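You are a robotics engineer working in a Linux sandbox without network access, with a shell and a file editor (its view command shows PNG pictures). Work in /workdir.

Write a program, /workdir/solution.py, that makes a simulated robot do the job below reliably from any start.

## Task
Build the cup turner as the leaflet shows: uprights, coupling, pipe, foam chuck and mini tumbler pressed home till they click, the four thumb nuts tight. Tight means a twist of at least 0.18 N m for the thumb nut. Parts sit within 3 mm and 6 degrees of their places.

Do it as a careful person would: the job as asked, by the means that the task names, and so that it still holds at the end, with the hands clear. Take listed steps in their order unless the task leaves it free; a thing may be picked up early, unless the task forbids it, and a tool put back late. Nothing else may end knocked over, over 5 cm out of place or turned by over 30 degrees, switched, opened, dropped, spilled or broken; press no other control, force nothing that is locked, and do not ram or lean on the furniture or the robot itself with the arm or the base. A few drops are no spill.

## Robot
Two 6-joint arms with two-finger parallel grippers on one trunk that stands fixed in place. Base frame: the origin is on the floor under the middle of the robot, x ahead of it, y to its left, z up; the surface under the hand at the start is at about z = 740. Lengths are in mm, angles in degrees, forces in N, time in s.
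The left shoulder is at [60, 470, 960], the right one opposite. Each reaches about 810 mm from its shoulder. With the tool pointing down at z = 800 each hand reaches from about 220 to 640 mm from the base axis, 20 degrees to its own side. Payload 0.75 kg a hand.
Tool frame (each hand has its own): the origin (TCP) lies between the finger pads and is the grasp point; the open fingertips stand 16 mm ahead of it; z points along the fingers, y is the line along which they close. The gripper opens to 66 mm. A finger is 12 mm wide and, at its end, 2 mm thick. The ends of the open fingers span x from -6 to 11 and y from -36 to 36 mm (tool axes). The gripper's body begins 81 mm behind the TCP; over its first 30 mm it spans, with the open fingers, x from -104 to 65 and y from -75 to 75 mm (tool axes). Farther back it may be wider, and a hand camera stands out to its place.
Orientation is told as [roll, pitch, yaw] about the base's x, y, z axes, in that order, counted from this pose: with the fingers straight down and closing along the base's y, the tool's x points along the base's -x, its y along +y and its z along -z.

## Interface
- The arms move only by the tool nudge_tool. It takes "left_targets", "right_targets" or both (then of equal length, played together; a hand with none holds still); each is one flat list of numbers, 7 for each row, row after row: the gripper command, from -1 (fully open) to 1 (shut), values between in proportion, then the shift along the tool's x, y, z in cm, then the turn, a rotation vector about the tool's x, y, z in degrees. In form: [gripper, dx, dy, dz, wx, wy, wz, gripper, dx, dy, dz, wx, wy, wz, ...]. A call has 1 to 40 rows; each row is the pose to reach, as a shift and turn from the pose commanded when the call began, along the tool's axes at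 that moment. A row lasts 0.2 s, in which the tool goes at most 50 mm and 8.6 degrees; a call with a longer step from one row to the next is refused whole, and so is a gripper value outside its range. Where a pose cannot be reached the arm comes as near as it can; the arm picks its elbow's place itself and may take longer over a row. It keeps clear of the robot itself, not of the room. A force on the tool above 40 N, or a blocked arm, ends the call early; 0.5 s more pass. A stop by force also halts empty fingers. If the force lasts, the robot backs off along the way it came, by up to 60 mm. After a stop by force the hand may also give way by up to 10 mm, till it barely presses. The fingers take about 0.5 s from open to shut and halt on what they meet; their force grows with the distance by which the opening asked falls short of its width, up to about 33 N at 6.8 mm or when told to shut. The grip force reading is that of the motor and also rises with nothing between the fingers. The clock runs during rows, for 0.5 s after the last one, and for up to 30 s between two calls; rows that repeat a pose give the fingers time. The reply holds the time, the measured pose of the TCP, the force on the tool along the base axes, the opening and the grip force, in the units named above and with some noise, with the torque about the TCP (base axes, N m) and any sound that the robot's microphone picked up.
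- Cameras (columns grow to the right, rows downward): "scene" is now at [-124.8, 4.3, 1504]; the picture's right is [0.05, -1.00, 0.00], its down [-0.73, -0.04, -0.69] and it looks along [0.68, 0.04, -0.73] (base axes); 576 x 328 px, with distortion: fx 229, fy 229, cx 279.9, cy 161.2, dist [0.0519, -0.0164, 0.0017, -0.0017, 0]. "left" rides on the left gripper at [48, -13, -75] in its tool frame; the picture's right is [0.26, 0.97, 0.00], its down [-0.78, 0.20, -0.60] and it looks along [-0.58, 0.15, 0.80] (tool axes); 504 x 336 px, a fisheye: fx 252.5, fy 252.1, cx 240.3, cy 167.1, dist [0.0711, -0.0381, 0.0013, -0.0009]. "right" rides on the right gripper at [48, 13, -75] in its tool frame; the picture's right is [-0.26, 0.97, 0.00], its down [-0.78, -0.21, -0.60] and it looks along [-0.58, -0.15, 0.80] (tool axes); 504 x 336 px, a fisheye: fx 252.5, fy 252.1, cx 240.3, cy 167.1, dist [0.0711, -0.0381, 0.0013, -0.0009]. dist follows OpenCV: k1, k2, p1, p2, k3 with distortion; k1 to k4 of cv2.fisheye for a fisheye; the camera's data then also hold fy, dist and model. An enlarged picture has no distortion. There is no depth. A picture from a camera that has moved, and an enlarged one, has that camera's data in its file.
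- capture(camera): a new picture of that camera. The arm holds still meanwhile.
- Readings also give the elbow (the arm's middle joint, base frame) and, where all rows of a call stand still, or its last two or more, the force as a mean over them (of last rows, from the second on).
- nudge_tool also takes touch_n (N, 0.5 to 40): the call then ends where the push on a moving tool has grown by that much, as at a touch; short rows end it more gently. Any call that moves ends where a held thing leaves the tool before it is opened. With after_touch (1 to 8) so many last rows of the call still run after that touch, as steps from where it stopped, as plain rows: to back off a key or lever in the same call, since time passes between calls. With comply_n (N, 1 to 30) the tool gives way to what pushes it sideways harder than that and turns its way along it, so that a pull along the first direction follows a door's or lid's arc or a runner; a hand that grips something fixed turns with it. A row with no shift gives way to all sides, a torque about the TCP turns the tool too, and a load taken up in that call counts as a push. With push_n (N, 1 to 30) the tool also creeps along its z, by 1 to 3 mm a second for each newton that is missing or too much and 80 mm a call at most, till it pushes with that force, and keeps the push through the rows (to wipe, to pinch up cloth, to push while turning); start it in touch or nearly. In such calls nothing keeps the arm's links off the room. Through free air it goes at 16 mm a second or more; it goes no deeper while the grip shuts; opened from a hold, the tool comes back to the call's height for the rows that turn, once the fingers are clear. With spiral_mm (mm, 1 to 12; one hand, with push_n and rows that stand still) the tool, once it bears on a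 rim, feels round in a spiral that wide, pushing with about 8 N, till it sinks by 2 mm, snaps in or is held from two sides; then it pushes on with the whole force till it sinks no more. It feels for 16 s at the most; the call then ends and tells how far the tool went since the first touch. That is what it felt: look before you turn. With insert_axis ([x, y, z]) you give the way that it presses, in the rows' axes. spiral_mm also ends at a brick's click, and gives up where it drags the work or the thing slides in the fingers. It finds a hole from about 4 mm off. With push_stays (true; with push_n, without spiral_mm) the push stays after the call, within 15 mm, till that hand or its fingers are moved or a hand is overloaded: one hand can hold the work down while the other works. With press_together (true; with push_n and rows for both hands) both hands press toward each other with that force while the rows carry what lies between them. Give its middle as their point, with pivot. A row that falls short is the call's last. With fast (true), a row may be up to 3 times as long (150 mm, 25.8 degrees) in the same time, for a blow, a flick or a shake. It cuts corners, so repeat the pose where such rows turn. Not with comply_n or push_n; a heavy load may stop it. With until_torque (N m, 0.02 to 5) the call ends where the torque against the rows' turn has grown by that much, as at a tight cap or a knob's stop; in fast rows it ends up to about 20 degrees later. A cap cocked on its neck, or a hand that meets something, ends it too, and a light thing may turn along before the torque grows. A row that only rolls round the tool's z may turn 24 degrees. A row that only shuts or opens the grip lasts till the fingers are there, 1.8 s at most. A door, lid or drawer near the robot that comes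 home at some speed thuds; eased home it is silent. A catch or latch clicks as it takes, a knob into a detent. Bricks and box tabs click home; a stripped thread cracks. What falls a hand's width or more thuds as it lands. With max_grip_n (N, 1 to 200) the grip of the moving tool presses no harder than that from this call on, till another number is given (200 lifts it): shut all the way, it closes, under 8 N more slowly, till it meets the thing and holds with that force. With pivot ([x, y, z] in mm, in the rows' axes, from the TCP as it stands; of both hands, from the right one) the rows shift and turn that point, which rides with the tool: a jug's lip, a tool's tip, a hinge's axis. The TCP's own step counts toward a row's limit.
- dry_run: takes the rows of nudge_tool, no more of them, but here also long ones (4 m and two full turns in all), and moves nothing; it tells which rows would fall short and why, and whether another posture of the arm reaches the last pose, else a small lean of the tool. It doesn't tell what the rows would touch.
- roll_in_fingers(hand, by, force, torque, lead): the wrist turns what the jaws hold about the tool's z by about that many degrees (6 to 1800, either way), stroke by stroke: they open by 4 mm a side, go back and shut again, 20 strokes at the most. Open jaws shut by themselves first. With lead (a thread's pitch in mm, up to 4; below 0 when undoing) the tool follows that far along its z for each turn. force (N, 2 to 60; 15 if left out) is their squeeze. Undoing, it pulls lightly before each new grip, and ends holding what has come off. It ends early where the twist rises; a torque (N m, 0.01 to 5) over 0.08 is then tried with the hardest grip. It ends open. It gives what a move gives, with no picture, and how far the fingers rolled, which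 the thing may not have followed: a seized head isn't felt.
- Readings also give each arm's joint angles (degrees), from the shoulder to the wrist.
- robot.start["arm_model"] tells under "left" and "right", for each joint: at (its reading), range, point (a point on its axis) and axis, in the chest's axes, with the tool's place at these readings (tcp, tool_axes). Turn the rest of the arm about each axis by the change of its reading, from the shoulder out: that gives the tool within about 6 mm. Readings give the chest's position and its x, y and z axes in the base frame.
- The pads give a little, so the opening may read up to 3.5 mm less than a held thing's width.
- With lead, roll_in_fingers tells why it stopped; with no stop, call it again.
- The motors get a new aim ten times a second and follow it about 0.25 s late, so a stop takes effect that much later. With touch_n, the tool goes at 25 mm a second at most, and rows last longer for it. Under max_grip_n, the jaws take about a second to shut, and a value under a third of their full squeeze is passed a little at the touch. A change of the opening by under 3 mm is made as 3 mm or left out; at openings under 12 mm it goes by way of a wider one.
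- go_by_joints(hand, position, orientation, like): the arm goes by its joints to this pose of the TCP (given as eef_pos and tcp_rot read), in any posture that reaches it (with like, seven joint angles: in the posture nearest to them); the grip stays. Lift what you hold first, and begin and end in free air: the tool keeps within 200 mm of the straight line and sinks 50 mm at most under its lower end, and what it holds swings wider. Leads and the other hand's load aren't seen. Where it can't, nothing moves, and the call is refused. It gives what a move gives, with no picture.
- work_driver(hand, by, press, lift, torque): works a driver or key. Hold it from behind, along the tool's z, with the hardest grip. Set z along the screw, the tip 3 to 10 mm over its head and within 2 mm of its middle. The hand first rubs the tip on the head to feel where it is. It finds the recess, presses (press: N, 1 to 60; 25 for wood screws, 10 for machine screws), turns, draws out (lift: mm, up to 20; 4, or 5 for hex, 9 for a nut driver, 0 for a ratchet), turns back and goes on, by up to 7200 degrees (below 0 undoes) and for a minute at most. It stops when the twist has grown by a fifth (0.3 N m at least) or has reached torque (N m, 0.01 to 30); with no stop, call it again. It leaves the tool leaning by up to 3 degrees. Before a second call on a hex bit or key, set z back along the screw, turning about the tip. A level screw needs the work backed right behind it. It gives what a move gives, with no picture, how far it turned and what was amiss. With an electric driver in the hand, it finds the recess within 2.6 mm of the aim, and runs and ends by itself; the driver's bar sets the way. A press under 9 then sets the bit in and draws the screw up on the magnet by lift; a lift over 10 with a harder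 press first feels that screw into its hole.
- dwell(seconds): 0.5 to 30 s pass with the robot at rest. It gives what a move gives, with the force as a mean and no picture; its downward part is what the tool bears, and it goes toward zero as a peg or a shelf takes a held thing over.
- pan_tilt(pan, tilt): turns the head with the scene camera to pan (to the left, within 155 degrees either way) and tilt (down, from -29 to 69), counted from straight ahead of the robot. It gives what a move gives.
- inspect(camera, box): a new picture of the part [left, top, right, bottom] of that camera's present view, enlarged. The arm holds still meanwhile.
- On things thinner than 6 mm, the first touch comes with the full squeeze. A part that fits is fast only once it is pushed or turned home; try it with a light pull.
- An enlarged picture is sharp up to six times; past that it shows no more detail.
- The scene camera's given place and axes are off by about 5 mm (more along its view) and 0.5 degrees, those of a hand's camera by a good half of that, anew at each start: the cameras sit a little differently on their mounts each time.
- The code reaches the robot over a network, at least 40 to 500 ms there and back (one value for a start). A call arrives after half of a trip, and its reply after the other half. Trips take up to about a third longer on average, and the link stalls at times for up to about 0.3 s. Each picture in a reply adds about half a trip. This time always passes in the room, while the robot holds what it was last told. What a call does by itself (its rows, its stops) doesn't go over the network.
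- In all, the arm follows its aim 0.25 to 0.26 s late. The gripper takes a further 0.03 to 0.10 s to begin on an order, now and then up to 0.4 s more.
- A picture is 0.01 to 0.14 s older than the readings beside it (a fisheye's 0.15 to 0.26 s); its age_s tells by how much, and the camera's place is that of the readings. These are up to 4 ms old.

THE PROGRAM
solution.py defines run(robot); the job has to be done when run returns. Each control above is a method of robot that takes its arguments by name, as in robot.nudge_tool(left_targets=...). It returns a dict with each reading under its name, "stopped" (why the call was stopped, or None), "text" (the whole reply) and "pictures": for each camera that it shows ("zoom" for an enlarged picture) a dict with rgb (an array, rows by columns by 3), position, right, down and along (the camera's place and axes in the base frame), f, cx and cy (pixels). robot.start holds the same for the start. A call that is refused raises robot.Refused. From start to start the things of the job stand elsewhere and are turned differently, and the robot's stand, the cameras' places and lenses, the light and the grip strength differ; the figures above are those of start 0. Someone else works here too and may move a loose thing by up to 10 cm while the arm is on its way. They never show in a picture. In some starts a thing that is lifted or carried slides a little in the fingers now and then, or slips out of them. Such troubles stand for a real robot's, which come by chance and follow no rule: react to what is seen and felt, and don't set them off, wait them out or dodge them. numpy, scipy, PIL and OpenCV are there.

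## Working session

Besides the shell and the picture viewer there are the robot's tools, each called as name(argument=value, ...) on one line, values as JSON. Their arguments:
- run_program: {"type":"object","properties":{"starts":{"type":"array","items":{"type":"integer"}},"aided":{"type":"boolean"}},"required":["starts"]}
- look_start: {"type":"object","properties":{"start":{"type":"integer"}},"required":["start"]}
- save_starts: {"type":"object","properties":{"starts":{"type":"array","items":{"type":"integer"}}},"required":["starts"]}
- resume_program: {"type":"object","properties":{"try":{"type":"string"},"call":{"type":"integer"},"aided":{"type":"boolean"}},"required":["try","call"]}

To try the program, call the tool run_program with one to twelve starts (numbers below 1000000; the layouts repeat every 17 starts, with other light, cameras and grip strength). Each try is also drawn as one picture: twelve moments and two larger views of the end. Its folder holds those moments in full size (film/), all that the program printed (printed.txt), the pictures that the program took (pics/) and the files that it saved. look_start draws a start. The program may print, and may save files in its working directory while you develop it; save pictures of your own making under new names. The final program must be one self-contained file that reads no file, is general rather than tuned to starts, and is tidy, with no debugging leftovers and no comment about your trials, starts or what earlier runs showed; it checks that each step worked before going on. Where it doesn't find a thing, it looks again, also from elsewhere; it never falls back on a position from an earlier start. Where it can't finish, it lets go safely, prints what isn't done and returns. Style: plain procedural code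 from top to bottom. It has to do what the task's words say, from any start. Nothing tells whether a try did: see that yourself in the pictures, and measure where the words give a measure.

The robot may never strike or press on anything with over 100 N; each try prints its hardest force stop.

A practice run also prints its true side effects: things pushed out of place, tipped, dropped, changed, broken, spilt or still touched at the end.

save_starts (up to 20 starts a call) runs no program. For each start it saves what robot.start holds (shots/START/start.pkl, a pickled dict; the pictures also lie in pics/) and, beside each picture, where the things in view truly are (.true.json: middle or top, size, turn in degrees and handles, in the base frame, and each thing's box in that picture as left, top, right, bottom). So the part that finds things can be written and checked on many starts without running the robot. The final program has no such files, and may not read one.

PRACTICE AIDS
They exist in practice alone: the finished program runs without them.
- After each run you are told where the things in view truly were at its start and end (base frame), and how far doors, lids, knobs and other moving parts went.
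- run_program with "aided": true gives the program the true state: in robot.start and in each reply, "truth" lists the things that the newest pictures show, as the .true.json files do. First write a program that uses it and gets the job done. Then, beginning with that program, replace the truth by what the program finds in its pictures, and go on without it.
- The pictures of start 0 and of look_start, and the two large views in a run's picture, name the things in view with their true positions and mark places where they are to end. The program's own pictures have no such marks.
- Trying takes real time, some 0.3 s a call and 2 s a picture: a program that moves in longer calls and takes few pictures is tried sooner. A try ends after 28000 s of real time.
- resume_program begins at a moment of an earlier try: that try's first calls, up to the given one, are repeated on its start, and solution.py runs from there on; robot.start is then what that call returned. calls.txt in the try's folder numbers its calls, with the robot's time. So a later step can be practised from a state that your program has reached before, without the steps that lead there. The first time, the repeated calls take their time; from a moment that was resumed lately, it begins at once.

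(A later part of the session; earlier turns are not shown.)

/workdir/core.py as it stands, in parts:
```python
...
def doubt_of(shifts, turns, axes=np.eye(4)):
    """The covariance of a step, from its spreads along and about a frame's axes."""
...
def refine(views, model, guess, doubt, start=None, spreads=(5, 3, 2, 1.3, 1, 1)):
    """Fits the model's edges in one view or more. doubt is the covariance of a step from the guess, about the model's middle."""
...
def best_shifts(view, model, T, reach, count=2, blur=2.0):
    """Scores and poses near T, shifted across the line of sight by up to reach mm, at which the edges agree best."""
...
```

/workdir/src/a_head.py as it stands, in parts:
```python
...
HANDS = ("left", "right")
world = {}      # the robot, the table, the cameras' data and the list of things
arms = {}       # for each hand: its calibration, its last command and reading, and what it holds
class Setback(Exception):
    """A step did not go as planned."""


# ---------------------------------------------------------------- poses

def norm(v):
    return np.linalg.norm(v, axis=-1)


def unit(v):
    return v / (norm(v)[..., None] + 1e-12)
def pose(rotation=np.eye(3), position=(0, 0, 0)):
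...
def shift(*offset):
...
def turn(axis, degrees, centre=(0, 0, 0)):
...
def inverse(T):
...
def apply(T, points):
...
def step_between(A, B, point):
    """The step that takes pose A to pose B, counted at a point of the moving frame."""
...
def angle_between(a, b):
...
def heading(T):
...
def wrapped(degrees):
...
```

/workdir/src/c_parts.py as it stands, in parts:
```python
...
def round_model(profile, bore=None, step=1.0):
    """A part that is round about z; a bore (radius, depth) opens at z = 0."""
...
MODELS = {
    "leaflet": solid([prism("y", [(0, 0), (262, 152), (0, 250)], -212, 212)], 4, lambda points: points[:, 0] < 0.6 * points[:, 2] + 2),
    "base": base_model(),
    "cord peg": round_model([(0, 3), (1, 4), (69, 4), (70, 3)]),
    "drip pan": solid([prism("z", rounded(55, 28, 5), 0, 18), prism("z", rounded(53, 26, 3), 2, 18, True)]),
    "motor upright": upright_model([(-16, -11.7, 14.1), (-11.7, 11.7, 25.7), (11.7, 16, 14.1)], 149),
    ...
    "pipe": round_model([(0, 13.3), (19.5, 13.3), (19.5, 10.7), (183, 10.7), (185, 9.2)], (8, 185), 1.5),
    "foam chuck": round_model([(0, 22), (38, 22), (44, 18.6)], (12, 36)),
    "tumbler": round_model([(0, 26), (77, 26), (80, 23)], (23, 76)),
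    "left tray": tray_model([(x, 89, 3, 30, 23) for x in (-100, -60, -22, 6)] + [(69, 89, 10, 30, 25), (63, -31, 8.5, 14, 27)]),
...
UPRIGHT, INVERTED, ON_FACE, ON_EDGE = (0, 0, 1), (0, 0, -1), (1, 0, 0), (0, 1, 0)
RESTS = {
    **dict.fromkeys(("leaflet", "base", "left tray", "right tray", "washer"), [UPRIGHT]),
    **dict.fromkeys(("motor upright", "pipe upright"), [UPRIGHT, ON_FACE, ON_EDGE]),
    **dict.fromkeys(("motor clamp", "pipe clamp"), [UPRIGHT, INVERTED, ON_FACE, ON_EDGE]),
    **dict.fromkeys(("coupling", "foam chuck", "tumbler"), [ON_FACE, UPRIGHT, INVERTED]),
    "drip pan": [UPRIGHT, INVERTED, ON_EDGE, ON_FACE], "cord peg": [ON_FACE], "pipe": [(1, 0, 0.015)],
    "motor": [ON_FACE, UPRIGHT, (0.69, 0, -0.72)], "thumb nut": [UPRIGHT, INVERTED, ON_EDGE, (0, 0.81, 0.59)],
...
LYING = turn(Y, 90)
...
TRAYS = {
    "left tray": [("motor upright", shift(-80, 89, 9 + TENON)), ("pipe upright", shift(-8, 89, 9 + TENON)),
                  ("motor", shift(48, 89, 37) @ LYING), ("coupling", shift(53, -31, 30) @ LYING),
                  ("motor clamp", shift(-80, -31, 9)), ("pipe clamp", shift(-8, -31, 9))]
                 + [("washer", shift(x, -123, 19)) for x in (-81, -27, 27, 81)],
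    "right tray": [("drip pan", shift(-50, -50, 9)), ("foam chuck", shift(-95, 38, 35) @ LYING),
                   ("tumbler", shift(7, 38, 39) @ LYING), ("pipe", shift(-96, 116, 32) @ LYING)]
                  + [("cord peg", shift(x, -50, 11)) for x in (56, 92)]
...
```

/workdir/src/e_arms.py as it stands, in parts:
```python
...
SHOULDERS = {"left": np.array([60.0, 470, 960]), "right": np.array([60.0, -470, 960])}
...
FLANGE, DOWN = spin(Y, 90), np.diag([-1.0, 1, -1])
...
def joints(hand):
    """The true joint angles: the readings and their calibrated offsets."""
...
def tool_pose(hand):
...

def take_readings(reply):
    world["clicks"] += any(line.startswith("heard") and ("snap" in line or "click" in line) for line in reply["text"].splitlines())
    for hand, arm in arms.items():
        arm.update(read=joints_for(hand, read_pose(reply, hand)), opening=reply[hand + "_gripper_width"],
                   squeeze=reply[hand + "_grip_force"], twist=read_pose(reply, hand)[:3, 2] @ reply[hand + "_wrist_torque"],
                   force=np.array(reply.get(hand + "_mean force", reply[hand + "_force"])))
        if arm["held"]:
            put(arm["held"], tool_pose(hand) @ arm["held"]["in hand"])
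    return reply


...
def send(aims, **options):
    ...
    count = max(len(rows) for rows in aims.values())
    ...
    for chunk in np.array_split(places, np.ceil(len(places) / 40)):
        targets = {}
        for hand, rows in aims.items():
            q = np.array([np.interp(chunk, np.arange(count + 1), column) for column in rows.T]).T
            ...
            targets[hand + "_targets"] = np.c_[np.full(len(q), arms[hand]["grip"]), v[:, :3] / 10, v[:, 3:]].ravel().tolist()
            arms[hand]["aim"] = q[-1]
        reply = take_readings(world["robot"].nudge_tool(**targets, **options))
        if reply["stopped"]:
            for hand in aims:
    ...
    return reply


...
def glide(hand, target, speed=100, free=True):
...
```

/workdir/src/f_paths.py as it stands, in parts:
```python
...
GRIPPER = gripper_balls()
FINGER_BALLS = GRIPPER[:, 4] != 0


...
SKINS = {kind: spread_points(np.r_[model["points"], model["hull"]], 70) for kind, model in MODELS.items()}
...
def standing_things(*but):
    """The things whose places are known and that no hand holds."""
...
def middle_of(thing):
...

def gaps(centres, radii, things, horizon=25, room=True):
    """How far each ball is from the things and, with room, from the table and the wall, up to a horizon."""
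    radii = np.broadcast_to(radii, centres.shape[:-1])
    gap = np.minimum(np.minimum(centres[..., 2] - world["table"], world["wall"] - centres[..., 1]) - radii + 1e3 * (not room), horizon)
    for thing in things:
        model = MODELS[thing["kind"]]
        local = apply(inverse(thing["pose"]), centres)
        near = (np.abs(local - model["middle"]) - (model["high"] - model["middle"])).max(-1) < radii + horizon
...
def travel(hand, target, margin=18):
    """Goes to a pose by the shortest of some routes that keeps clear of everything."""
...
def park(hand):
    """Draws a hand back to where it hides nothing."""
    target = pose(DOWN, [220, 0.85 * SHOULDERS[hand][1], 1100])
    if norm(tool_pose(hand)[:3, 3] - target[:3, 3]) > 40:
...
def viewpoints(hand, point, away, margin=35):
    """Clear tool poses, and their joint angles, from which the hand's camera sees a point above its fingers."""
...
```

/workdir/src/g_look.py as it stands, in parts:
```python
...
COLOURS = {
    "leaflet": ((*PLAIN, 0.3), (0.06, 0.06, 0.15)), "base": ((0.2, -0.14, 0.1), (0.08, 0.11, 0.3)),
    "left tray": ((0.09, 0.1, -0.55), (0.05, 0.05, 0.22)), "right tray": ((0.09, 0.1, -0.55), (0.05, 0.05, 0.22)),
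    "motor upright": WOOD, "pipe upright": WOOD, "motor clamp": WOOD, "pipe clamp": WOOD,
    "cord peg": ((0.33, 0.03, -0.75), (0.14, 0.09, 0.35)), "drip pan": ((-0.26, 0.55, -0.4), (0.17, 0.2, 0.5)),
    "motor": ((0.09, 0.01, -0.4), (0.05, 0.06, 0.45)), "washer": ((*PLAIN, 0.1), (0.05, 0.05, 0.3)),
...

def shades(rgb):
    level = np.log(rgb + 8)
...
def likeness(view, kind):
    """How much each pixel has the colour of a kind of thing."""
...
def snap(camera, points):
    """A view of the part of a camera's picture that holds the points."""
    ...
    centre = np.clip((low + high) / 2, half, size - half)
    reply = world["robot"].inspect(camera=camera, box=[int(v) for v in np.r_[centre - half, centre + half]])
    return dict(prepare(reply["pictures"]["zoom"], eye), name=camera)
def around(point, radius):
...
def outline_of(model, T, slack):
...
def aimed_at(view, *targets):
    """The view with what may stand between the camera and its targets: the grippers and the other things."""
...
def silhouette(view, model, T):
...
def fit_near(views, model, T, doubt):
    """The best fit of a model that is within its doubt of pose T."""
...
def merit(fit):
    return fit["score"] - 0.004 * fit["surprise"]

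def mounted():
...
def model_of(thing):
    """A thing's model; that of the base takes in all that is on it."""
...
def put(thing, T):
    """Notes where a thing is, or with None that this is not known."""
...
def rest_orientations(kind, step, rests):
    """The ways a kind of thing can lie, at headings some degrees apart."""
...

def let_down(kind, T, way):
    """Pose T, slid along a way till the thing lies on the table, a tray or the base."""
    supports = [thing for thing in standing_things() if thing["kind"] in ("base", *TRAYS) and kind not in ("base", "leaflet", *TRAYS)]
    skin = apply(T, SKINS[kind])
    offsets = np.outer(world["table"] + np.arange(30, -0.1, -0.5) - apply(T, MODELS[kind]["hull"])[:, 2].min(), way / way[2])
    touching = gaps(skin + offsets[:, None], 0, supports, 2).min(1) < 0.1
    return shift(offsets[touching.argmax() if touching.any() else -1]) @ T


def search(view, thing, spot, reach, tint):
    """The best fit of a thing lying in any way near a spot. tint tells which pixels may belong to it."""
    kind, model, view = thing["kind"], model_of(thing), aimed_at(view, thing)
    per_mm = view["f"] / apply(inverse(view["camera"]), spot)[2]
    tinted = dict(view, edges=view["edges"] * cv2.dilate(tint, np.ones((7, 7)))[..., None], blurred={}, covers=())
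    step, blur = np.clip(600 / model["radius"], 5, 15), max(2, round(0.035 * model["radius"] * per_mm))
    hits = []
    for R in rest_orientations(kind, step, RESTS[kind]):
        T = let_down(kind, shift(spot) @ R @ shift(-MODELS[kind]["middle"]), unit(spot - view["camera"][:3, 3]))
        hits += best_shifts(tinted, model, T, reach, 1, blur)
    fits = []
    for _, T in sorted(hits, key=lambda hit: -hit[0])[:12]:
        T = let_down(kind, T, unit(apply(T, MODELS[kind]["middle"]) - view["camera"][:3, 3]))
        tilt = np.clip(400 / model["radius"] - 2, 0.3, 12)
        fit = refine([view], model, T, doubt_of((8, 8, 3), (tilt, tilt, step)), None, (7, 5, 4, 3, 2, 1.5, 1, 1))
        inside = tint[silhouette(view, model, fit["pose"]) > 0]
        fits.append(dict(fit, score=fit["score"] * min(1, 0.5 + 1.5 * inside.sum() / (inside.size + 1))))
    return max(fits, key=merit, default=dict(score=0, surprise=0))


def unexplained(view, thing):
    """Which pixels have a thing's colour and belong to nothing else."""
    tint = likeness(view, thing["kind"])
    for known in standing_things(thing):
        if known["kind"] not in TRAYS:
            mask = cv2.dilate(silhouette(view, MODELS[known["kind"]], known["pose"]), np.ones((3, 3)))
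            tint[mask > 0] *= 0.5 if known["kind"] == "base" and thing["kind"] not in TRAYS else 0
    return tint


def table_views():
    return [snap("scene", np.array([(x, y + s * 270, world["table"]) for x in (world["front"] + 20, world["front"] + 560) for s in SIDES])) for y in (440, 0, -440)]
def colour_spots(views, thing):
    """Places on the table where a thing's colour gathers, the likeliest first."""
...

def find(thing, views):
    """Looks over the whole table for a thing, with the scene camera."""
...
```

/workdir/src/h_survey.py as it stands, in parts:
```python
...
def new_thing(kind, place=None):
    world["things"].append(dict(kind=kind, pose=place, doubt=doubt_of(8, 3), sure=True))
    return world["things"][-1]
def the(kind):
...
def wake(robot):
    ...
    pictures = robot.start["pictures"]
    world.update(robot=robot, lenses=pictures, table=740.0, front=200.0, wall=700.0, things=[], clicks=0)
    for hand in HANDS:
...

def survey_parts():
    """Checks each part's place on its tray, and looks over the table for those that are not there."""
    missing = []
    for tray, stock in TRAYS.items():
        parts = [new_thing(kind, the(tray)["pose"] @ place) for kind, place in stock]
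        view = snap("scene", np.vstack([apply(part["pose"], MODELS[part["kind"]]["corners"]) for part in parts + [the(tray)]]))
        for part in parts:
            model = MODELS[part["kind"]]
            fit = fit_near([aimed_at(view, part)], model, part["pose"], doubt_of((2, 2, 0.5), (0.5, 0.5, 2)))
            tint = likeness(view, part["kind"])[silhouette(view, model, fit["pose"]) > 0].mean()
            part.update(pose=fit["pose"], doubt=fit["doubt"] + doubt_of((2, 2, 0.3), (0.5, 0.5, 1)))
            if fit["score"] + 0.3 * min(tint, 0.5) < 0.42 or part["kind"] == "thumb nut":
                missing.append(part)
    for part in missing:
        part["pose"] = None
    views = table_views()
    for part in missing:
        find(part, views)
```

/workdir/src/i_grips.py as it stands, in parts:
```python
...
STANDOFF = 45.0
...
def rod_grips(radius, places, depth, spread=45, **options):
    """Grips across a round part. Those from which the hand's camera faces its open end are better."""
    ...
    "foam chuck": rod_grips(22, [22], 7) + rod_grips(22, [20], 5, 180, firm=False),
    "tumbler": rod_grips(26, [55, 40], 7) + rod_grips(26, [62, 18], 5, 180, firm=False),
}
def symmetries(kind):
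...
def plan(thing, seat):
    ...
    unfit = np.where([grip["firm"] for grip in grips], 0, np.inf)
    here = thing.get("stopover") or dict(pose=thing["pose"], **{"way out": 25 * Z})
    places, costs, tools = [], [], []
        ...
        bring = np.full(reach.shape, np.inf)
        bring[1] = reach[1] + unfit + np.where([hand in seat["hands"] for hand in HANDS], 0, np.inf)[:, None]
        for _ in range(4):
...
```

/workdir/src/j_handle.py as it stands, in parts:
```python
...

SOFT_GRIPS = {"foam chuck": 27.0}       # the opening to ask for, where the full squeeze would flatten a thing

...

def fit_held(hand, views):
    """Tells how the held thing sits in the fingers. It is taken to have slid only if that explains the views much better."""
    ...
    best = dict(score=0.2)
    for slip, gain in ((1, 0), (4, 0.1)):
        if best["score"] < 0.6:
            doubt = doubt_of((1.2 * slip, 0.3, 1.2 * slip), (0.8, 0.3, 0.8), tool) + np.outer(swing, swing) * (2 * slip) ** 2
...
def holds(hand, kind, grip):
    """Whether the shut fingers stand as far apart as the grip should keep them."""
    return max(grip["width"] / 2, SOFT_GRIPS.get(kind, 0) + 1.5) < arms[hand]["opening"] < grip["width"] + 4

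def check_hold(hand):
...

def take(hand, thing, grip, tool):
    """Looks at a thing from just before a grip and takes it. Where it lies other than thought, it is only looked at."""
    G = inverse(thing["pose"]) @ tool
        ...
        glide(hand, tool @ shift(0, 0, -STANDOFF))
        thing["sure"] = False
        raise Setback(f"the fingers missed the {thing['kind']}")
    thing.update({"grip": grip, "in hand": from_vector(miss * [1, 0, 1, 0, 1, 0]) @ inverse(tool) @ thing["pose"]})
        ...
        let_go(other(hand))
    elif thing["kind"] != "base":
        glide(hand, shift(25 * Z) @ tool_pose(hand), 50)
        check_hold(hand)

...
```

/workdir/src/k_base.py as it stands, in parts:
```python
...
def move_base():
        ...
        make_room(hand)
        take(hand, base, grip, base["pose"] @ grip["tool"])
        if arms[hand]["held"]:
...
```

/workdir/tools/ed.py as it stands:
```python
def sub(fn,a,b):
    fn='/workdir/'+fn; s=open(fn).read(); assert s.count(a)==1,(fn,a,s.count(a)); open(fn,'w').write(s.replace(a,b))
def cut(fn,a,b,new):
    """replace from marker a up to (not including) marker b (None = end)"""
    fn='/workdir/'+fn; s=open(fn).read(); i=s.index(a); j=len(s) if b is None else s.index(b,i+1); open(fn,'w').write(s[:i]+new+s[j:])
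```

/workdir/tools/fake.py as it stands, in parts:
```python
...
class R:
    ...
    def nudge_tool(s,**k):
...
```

View /tmp/m.jpg

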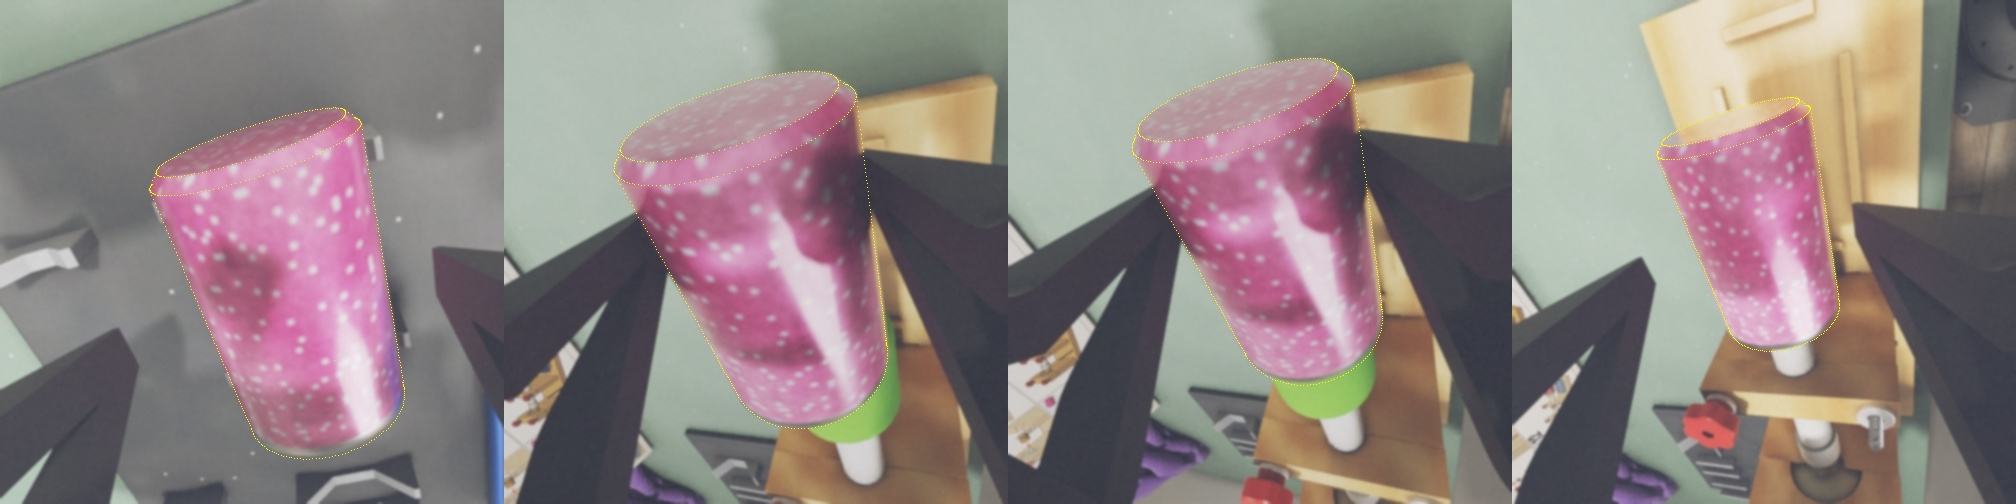

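```bash
cd /workdir; cp -r src /tmp/src_1100; cat > /tmp/e2.py <<'EOF'
from ed import *
# parts
sub('src/c_parts.py','"foam chuck": round_model([(0, 22), (38, 22), (44, 18.6)], (12, 36)),','"foam chuck": round_model([(0, 22), (38, 22), (44, 18.6)], (11.5, 30)),')
sub('src/c_parts.py','round_model([(0, 26), (77, 26), (80, 23)], (23, 76))','round_model([(0, 27), (79, 27), (82, 24)], (24, 77))')
sub('src/c_parts.py','("tumbler", shift(7, 38, 39) @ LYING)','("tumbler", shift(5, 38, 40) @ LYING)')
sub('src/c_parts.py','"cord peg": [ON_FACE],','"cord peg": [ON_FACE, UPRIGHT],')
sub('src/i_grips.py','rod_grips(26, [55, 40], 7) + rod_grips(26, [62, 18], 5, 180, firm=False)','rod_grips(27, [56, 41], 7) + rod_grips(27, [63, 19], 5, 180, firm=False)')
# arms
cut('src/e_arms.py','def take_readings(reply):','    for hand, arm in arms.items():','''def listen(reply):
    """Counts the clicks of parts that go home and the pops of parts that come out again."""
    for line in reply["text"].splitlines():
        if line.startswith("heard"):
            world["clicks"] += line.count("snap") + line.count("click")
            world["pops"] += line.count("pop")
    return reply


def take_readings(reply):
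    listen(reply)
''')
sub('src/e_arms.py','''        targets = {}
''','''        targets, ends = {}, {}
''')
sub('src/e_arms.py','''            arms[hand]["aim"] = q[-1]
        reply = take_readings(world["robot"].nudge_tool(**targets, **options))
''','''            ends[hand] = q[-1]
        reply = take_readings(world["robot"].nudge_tool(**targets, **options))
        for hand in aims:
            arms[hand].update(aim=ends[hand], trust=arms[hand]["trust"] * (hand + " hand out of reach" not in reply["text"]))
''')
# paths
cut('src/f_paths.py','def gaps(','    for thing in things:','''def gaps(centres, radii, things, horizon=25, room=True):
    """How far each ball is from the things and, with room, from the table, the wall and the robot's trunk, up to a horizon."""
    radii = np.broadcast_to(radii, centres.shape[:-1])
    x, y, z = np.moveaxis(centres, -1, 0)
    trunk = np.hypot(np.maximum(x - TRUNK_FRONT, 0), np.maximum(z - TRUNK_TOP, 0))
    gap = np.minimum(np.min([z - world["table"], world["wall"] - y, trunk], 0) - radii + 1e3 * (not room), horizon)
''')
sub('src/f_paths.py','''FINGER_BALLS = GRIPPER[:, 4] != 0
''','''TRUNK_FRONT, TRUNK_TOP = 143.0, 883.0
''')
sub('src/f_paths.py','''    """Draws a hand back to where it hides nothing."""
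    target = pose(DOWN, [220, 0.85 * SHOULDERS[hand][1], 1100])''','''    """Draws a hand back to where it hides nothing; with a load it stays low and over the table."""
    x, z = (world["front"] + 60, 980) if arms[hand]["held"] else (220, 1100)
    target = pose(DOWN, [x, 0.85 * SHOULDERS[hand][1], z])''')
# looking
sub('src/g_look.py','''    reply = world["robot"].inspect(camera=camera, box=[int(v) for v in np.r_[centre - half, centre + half]])''','''    reply = listen(world["robot"].inspect(camera=camera, box=[int(v) for v in np.r_[centre - half, centre + half]]))''')
sub('src/g_look.py','''    return fit["score"] - 0.004 * fit["surprise"]''','''    return fit["score"] - 0.004 * fit["surprise"] + 0.4 * fit.get("overlap", 0)''')
cut('src/g_look.py','def let_down(','def table_views','''def let_down(kind, T, way):
    """Pose T, slid along a way till the thing lies on top of the build, or on the base, a tray or the table."""
    model = MODELS[kind]
    supports = [thing for thing in standing_things() if kind not in ("base", "leaflet", *TRAYS)]
    foot = np.r_[apply(T, model["middle"])[:2], apply(T, model["hull"])[:, 2].min()]
    offsets = np.outer(world["table"] + np.arange(150, -0.1, -0.5) - foot[2], way / way[2])
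    build = [thing for thing in supports if "on base" in thing]
    met = offsets[gaps(foot + offsets, 0, build, 2, False) < 0]
    if len(met) and gaps(apply(T, SKINS[kind]) + met[0] + 1.5 * Z, 0, build, 2, False).min() > 0:
        return shift(met[0]) @ T
    grounds = [thing for thing in supports if thing["kind"] in ("base", *TRAYS)]
    touching = gaps(apply(T, SKINS[kind]) + offsets[-61:, None], 0, grounds, 2, False).min(1) < 0.1
    return shift(offsets[touching.argmax() - 61 if touching.any() else -1]) @ T


def with_colour(fit, view, model, tint):
    """A fit, also judged by how well its outline parts the tinted pixels from the rest."""
    inside = silhouette(view, model, fit["pose"])
    rim = cv2.dilate(inside, np.ones((2 * int(0.1 * np.sqrt(inside.sum())) + 3,) * 2)) - inside
    within, without = ((tint * mask).sum() / (mask.sum() + 1) for mask in (inside, rim))
    return dict(fit, score=fit["score"] * min(1, 0.5 + 1.5 * within), overlap=within - without)


def search(view, thing, spot, reach, *fits):
    """The best fit of a thing lying in any way near a spot, or of the fits given."""
    kind, model, view, tint = thing["kind"], model_of(thing), aimed_at(view, thing), unexplained(view, thing)
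    per_mm = view["f"] / apply(inverse(view["camera"]), spot)[2]
    tinted = dict(view, edges=view["edges"] * cv2.dilate(tint, np.ones((7, 7)))[..., None], blurred={}, covers=())
    step, blur = np.clip(600 / model["radius"], 5, 15), max(2, round(0.035 * model["radius"] * per_mm))
    hits, fits = [], list(fits)
    for R in rest_orientations(kind, step, RESTS[kind]):
        T = let_down(kind, shift(spot) @ R @ shift(-MODELS[kind]["middle"]), unit(spot - view["camera"][:3, 3]))
        hits += best_shifts(tinted, model, T, reach, 1, blur)
    for _, T in sorted(hits, key=lambda hit: -hit[0])[:12]:
        T = let_down(kind, T, unit(apply(T, MODELS[kind]["middle"]) - view["camera"][:3, 3]))
        tilt = np.clip(400 / model["radius"] - 2, 0.3, 12)
        fits.append(refine([view], model, T, doubt_of((8, 8, 3), (tilt, tilt, step)), None, (7, 5, 4, 3, 2, 1.5, 1, 1)))
    return max((with_colour(fit, view, model, tint) for fit in fits), key=merit, default=NO_FIT)


def unexplained(view, thing):
    """Which pixels have a thing's colour and belong to nothing else of a like colour."""
    tint = likeness(view, thing["kind"])
    for known in standing_things(thing):
        (ours, our_spread), (theirs, their_spread) = COLOURS[thing["kind"]], COLOURS[known["kind"]]
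        alike = norm(np.subtract(ours, theirs) / np.add(our_spread, their_spread)) < 1.5
        if known["kind"] not in TRAYS and (alike or "on base" not in known):
            mask = cv2.dilate(silhouette(view, MODELS[known["kind"]], known["pose"]), np.ones((3, 3)))
            tint[mask > 0] *= 0.5 if known["kind"] == "base" and thing["kind"] not in TRAYS else 0
    return tint


''')
sub('src/g_look.py','''def shades(rgb):''','''NO_FIT = dict(score=0.0, surprise=0.0)


def shades(rgb):''')
cut('src/g_look.py','def find(thing, views):',None,'''def misses_near(thing, point):
    """How often a thing was not there when a hand came for it near a point."""
    return sum(norm((point - miss)[:2]) < 25 for miss in thing["misses"])


def best_find(thing, views):
    """The best fit of a thing at the spots of some views that have its colour."""
    radius, best = MODELS[thing["kind"]]["radius"], NO_FIT
    for spot in colour_spots(views, thing)[:6]:
        fit = search(snap(views[0]["name"], around(spot, radius + 30)), thing, spot, 0.4 * radius + 15)
        if fit["score"]:
            fit["surprise"] += 40 * (misses_near(thing, apply(fit["pose"], MODELS[thing["kind"]]["middle"])) // 2)
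        best = max(best, fit, key=merit)
        if merit(best) > 0.7:
            break
    return best


def hand_views(point):
    """Views from the free hands: of a point, and then of the rest of the table."""
    for place in [point, *([world["front"] + 170, y, world["table"]] for y in (130, -130, 400, -400))]:
        hand = HANDS[int(place[1] < 0)]
        T, q = viewpoints(hand, place, 330, 50)
        if len(T) and not arms[hand]["held"]:
            travel(hand, T[np.argmin(angle_between((T @ arms[hand]["mount"])[:, :3, 2], -Z) + np.abs(q - joints(hand)).max(1) / 10)], 40)
            yield snap(hand, around(place, 300))
            park(hand)


def find(thing, views, also=()):
    """Looks over the whole table for a thing; as long as it is in doubt, also in further views."""
    last = thing["pose"]
    put(thing, None)
    best = best_find(thing, views)
    for view in also if merit(best) < 0.5 else ():
        best = max(best, best_find(thing, [view]), key=merit)
        if merit(best) > 0.55:
            break
    if best["score"] < 0.3:
        put(thing, last)
        raise Lost(f"the {thing['kind']} was not found", thing)
    put(thing, best["pose"])
    thing.update(doubt=best["doubt"] + doubt_of((3, 3, 2), 1), sure=False, lost=False)
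''')
sub('src/a_head.py','''    """A step did not go as planned."""
''','''    """A step did not go as planned."""


class Lost(Setback):
    """A thing is not where it was thought to be; raising this marks it as lost."""

    def __init__(self, message, thing):
        super().__init__(message)
        thing["lost"] = True
''')
# survey
sub('src/h_survey.py','doubt=doubt_of(8, 3), sure=True))','doubt=doubt_of(8, 3), sure=True, lost=False, misses=[]))')
sub('src/h_survey.py','things=[], clicks=0)','things=[], clicks=0, pops=0)')
cut('src/h_survey.py','def survey_parts():',None,'''def survey_parts():
    """Checks each part's place on its tray, and looks over the table for those that are not there."""
    for tray, stock in TRAYS.items():
        parts = [new_thing(kind, the(tray)["pose"] @ place) for kind, place in stock]
        view = snap("scene", np.vstack([apply(part["pose"], MODELS[part["kind"]]["corners"]) for part in parts + [the(tray)]]))
        for part in parts:
            model = MODELS[part["kind"]]
            fit = fit_near([aimed_at(view, part)], model, part["pose"], doubt_of((2, 2, 0.5), (0.5, 0.5, 2)))
            tint = likeness(view, part["kind"])[silhouette(view, model, fit["pose"]) > 0].mean()
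            part.update(pose=fit["pose"], doubt=fit["doubt"] + doubt_of((2, 2, 0.3), (0.5, 0.5, 1)), sure=part["kind"] != "thumb nut",
                        lost=fit["score"] + 0.3 * min(tint, 0.5) < 0.42)
    find_lost()


def check_tray(tray):
    """Looks whether a tray has moved; what lies on it has moved along."""
    model, before = MODELS[tray["kind"]], tray["pose"]
    view = aimed_at(snap("scene", outline_of(model, before, 20)), tray)
    fit = fit_near([view], model, before, doubt_of((6, 6, 0.3), (0.1, 0.1, 2)))
    if fit["score"] < 0.3:
        fit = search(view, tray, middle_of(tray), 110, fit)
    after = min(level(fit["pose"]) @ symmetries(tray["kind"]), key=lambda T: abs(wrapped(heading(T) - heading(before))))
    if fit["score"] > 0.3 and norm(step_between(before, after, np.zeros(3)) * [1, 1, 0, 0, 0, 2]) > 4:
        for thing in standing_things(*mounted()):
            if np.all(np.abs(apply(inverse(before), middle_of(thing))[:2]) < model["high"][:2]):
                thing["pose"] = after @ inverse(before) @ thing["pose"]


def find_lost():
    """Finds the things that are lost, the largest first."""
    lost = sorted((thing for thing in world["things"] if thing["lost"]), key=lambda thing: -MODELS[thing["kind"]]["radius"])
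    views = table_views() if lost else []
    for thing in lost:
        thing.pop("way out", None)
        find(thing, views, hand_views(middle_of(thing)))
''')
# handling
cut('src/j_handle.py','SOFT_GRIPS','def fit_held','''SOFT_GRIPS = {"foam chuck": 36.0}       # the opening to ask for, where the full squeeze would flatten a thing


def level(T):
    return shift(*T[:2, 3], world["table"]) @ turn(Z, heading(T))


def missed(thing, how="is not where it was"):
    thing["misses"].append(middle_of(thing))
    return Lost(f"the {thing['kind']} {how}", thing)


def fit_base(view, doubt=2.0):
    """The pose of the base, with all that is on it, as a view shows it. Where it was found again, a poorer fit will do."""
    base, fits = the("base"), []
    for spread in (doubt, 4 * doubt):
        fits.append(fit_near([aimed_at(view, base, *mounted())], model_of(base), level(base["pose"]),
                             doubt_of((spread, spread, 1.5), (0.4, 0.4, spread / 2.5))))
        if fits[-1]["score"] > 0.42:
            break
    best = max(fits, key=merit)
    if best["score"] < (0.25 if misses_near(base, middle_of(base)) or best["surprise"] < 4 and best is fits[0] else 0.4):
        raise missed(base)
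    return best["pose"]


def look_at(hand, thing):
    """Tells from the hand's camera how a loose thing lies."""
    model, middle = MODELS[thing["kind"]], middle_of(thing)
    if thing["kind"] == "base":
        put(thing, fit_base(snap(hand, around(apply(tool_pose(hand), (STANDOFF + 25) * Z), 100)), 3))
        return
    view = snap(hand, outline_of(model, thing["pose"], 12))
    fit = fit_near([aimed_at(view, thing)], model, thing["pose"], thing["doubt"] + doubt_of((2.5, 2.5, 1.0), 1))
    if "stopover" not in thing and (fit["score"] < 0.45 or not thing["sure"]):
        fit = search(view, thing, middle, 15, dict(fit, surprise=fit["surprise"] - 12 * thing["sure"]))
    if fit["score"] < (0.24 if misses_near(thing, middle) or "stopover" in thing else 0.33):
        raise missed(thing)
    thing.update(pose=fit["pose"], doubt=fit["doubt"], sure=True)


''')
sub('src/j_handle.py','''    for slip, gain in ((1, 0), (4, 0.1)):
        if best["score"] < 0.6:''','''    for slip, gain, enough in ((1, 0, 1), (4, 0.1, 0.6), (9, 0.15, 0.4)):
        if best["score"] < enough:''')
sub('src/j_handle.py','''    return max(grip["width"] / 2, SOFT_GRIPS.get(kind, 0) + 1.5) < arms[hand]["opening"] < grip["width"] + 4''','''    return grip["width"] / 2 < arms[hand]["opening"] < grip["width"] + 4 and arms[hand]["squeeze"] > 1.2''')
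sub('src/j_handle.py','''def take(hand, thing, grip, tool):
''','''def take(hand, thing, grip, tool, way_out):
''')
sub('src/j_handle.py','''        thing["sure"] = False
        raise Setback(f"the fingers missed the {thing['kind']}")''','''        raise missed(thing, "was missed by the fingers")''')
sub('src/j_handle.py','''    elif thing["kind"] != "base":
        glide(hand, shift(25 * Z) @ tool_pose(hand), 50)
        check_hold(hand)''','''    elif way_out.any():
        glide(hand, shift(way_out) @ tool_pose(hand), 50)
        check_hold(hand)
    thing.pop("way out", None)''')
sub('src/j_handle.py','''            take(hand, thing, grip, tool)
''','''            take(hand, thing, grip, tool, place["way out"])
''')
sub('src/k_base.py','''take(hand, base, grip, base["pose"] @ grip["tool"])''','''take(hand, base, grip, base["pose"] @ grip["tool"], np.zeros(3))''')
sub('src/i_grips.py','''dict(pose=thing["pose"], **{"way out": 25 * Z})''','''{"pose": thing["pose"], "way out": thing.get("way out", 25 * Z)}''')
sub('src/i_grips.py''','''bring[1] = reach[1] + unfit + np.where([hand in seat["hands"] for hand in HANDS], 0, np.inf)[:, None]''','''bring[1] = reach[1] + unfit''')
EOF
PYTHONPATH=/tmp python /tmp/e2.py; grep -n FINGER_BALLS src/*.py; grep -n '"snug"' src/*.py
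```

```text
src/i_grips.py:104:    openings = np.repeat([open_width(grip) - place.get("snug", 0) for grip in grips], tools.shape[1])
```

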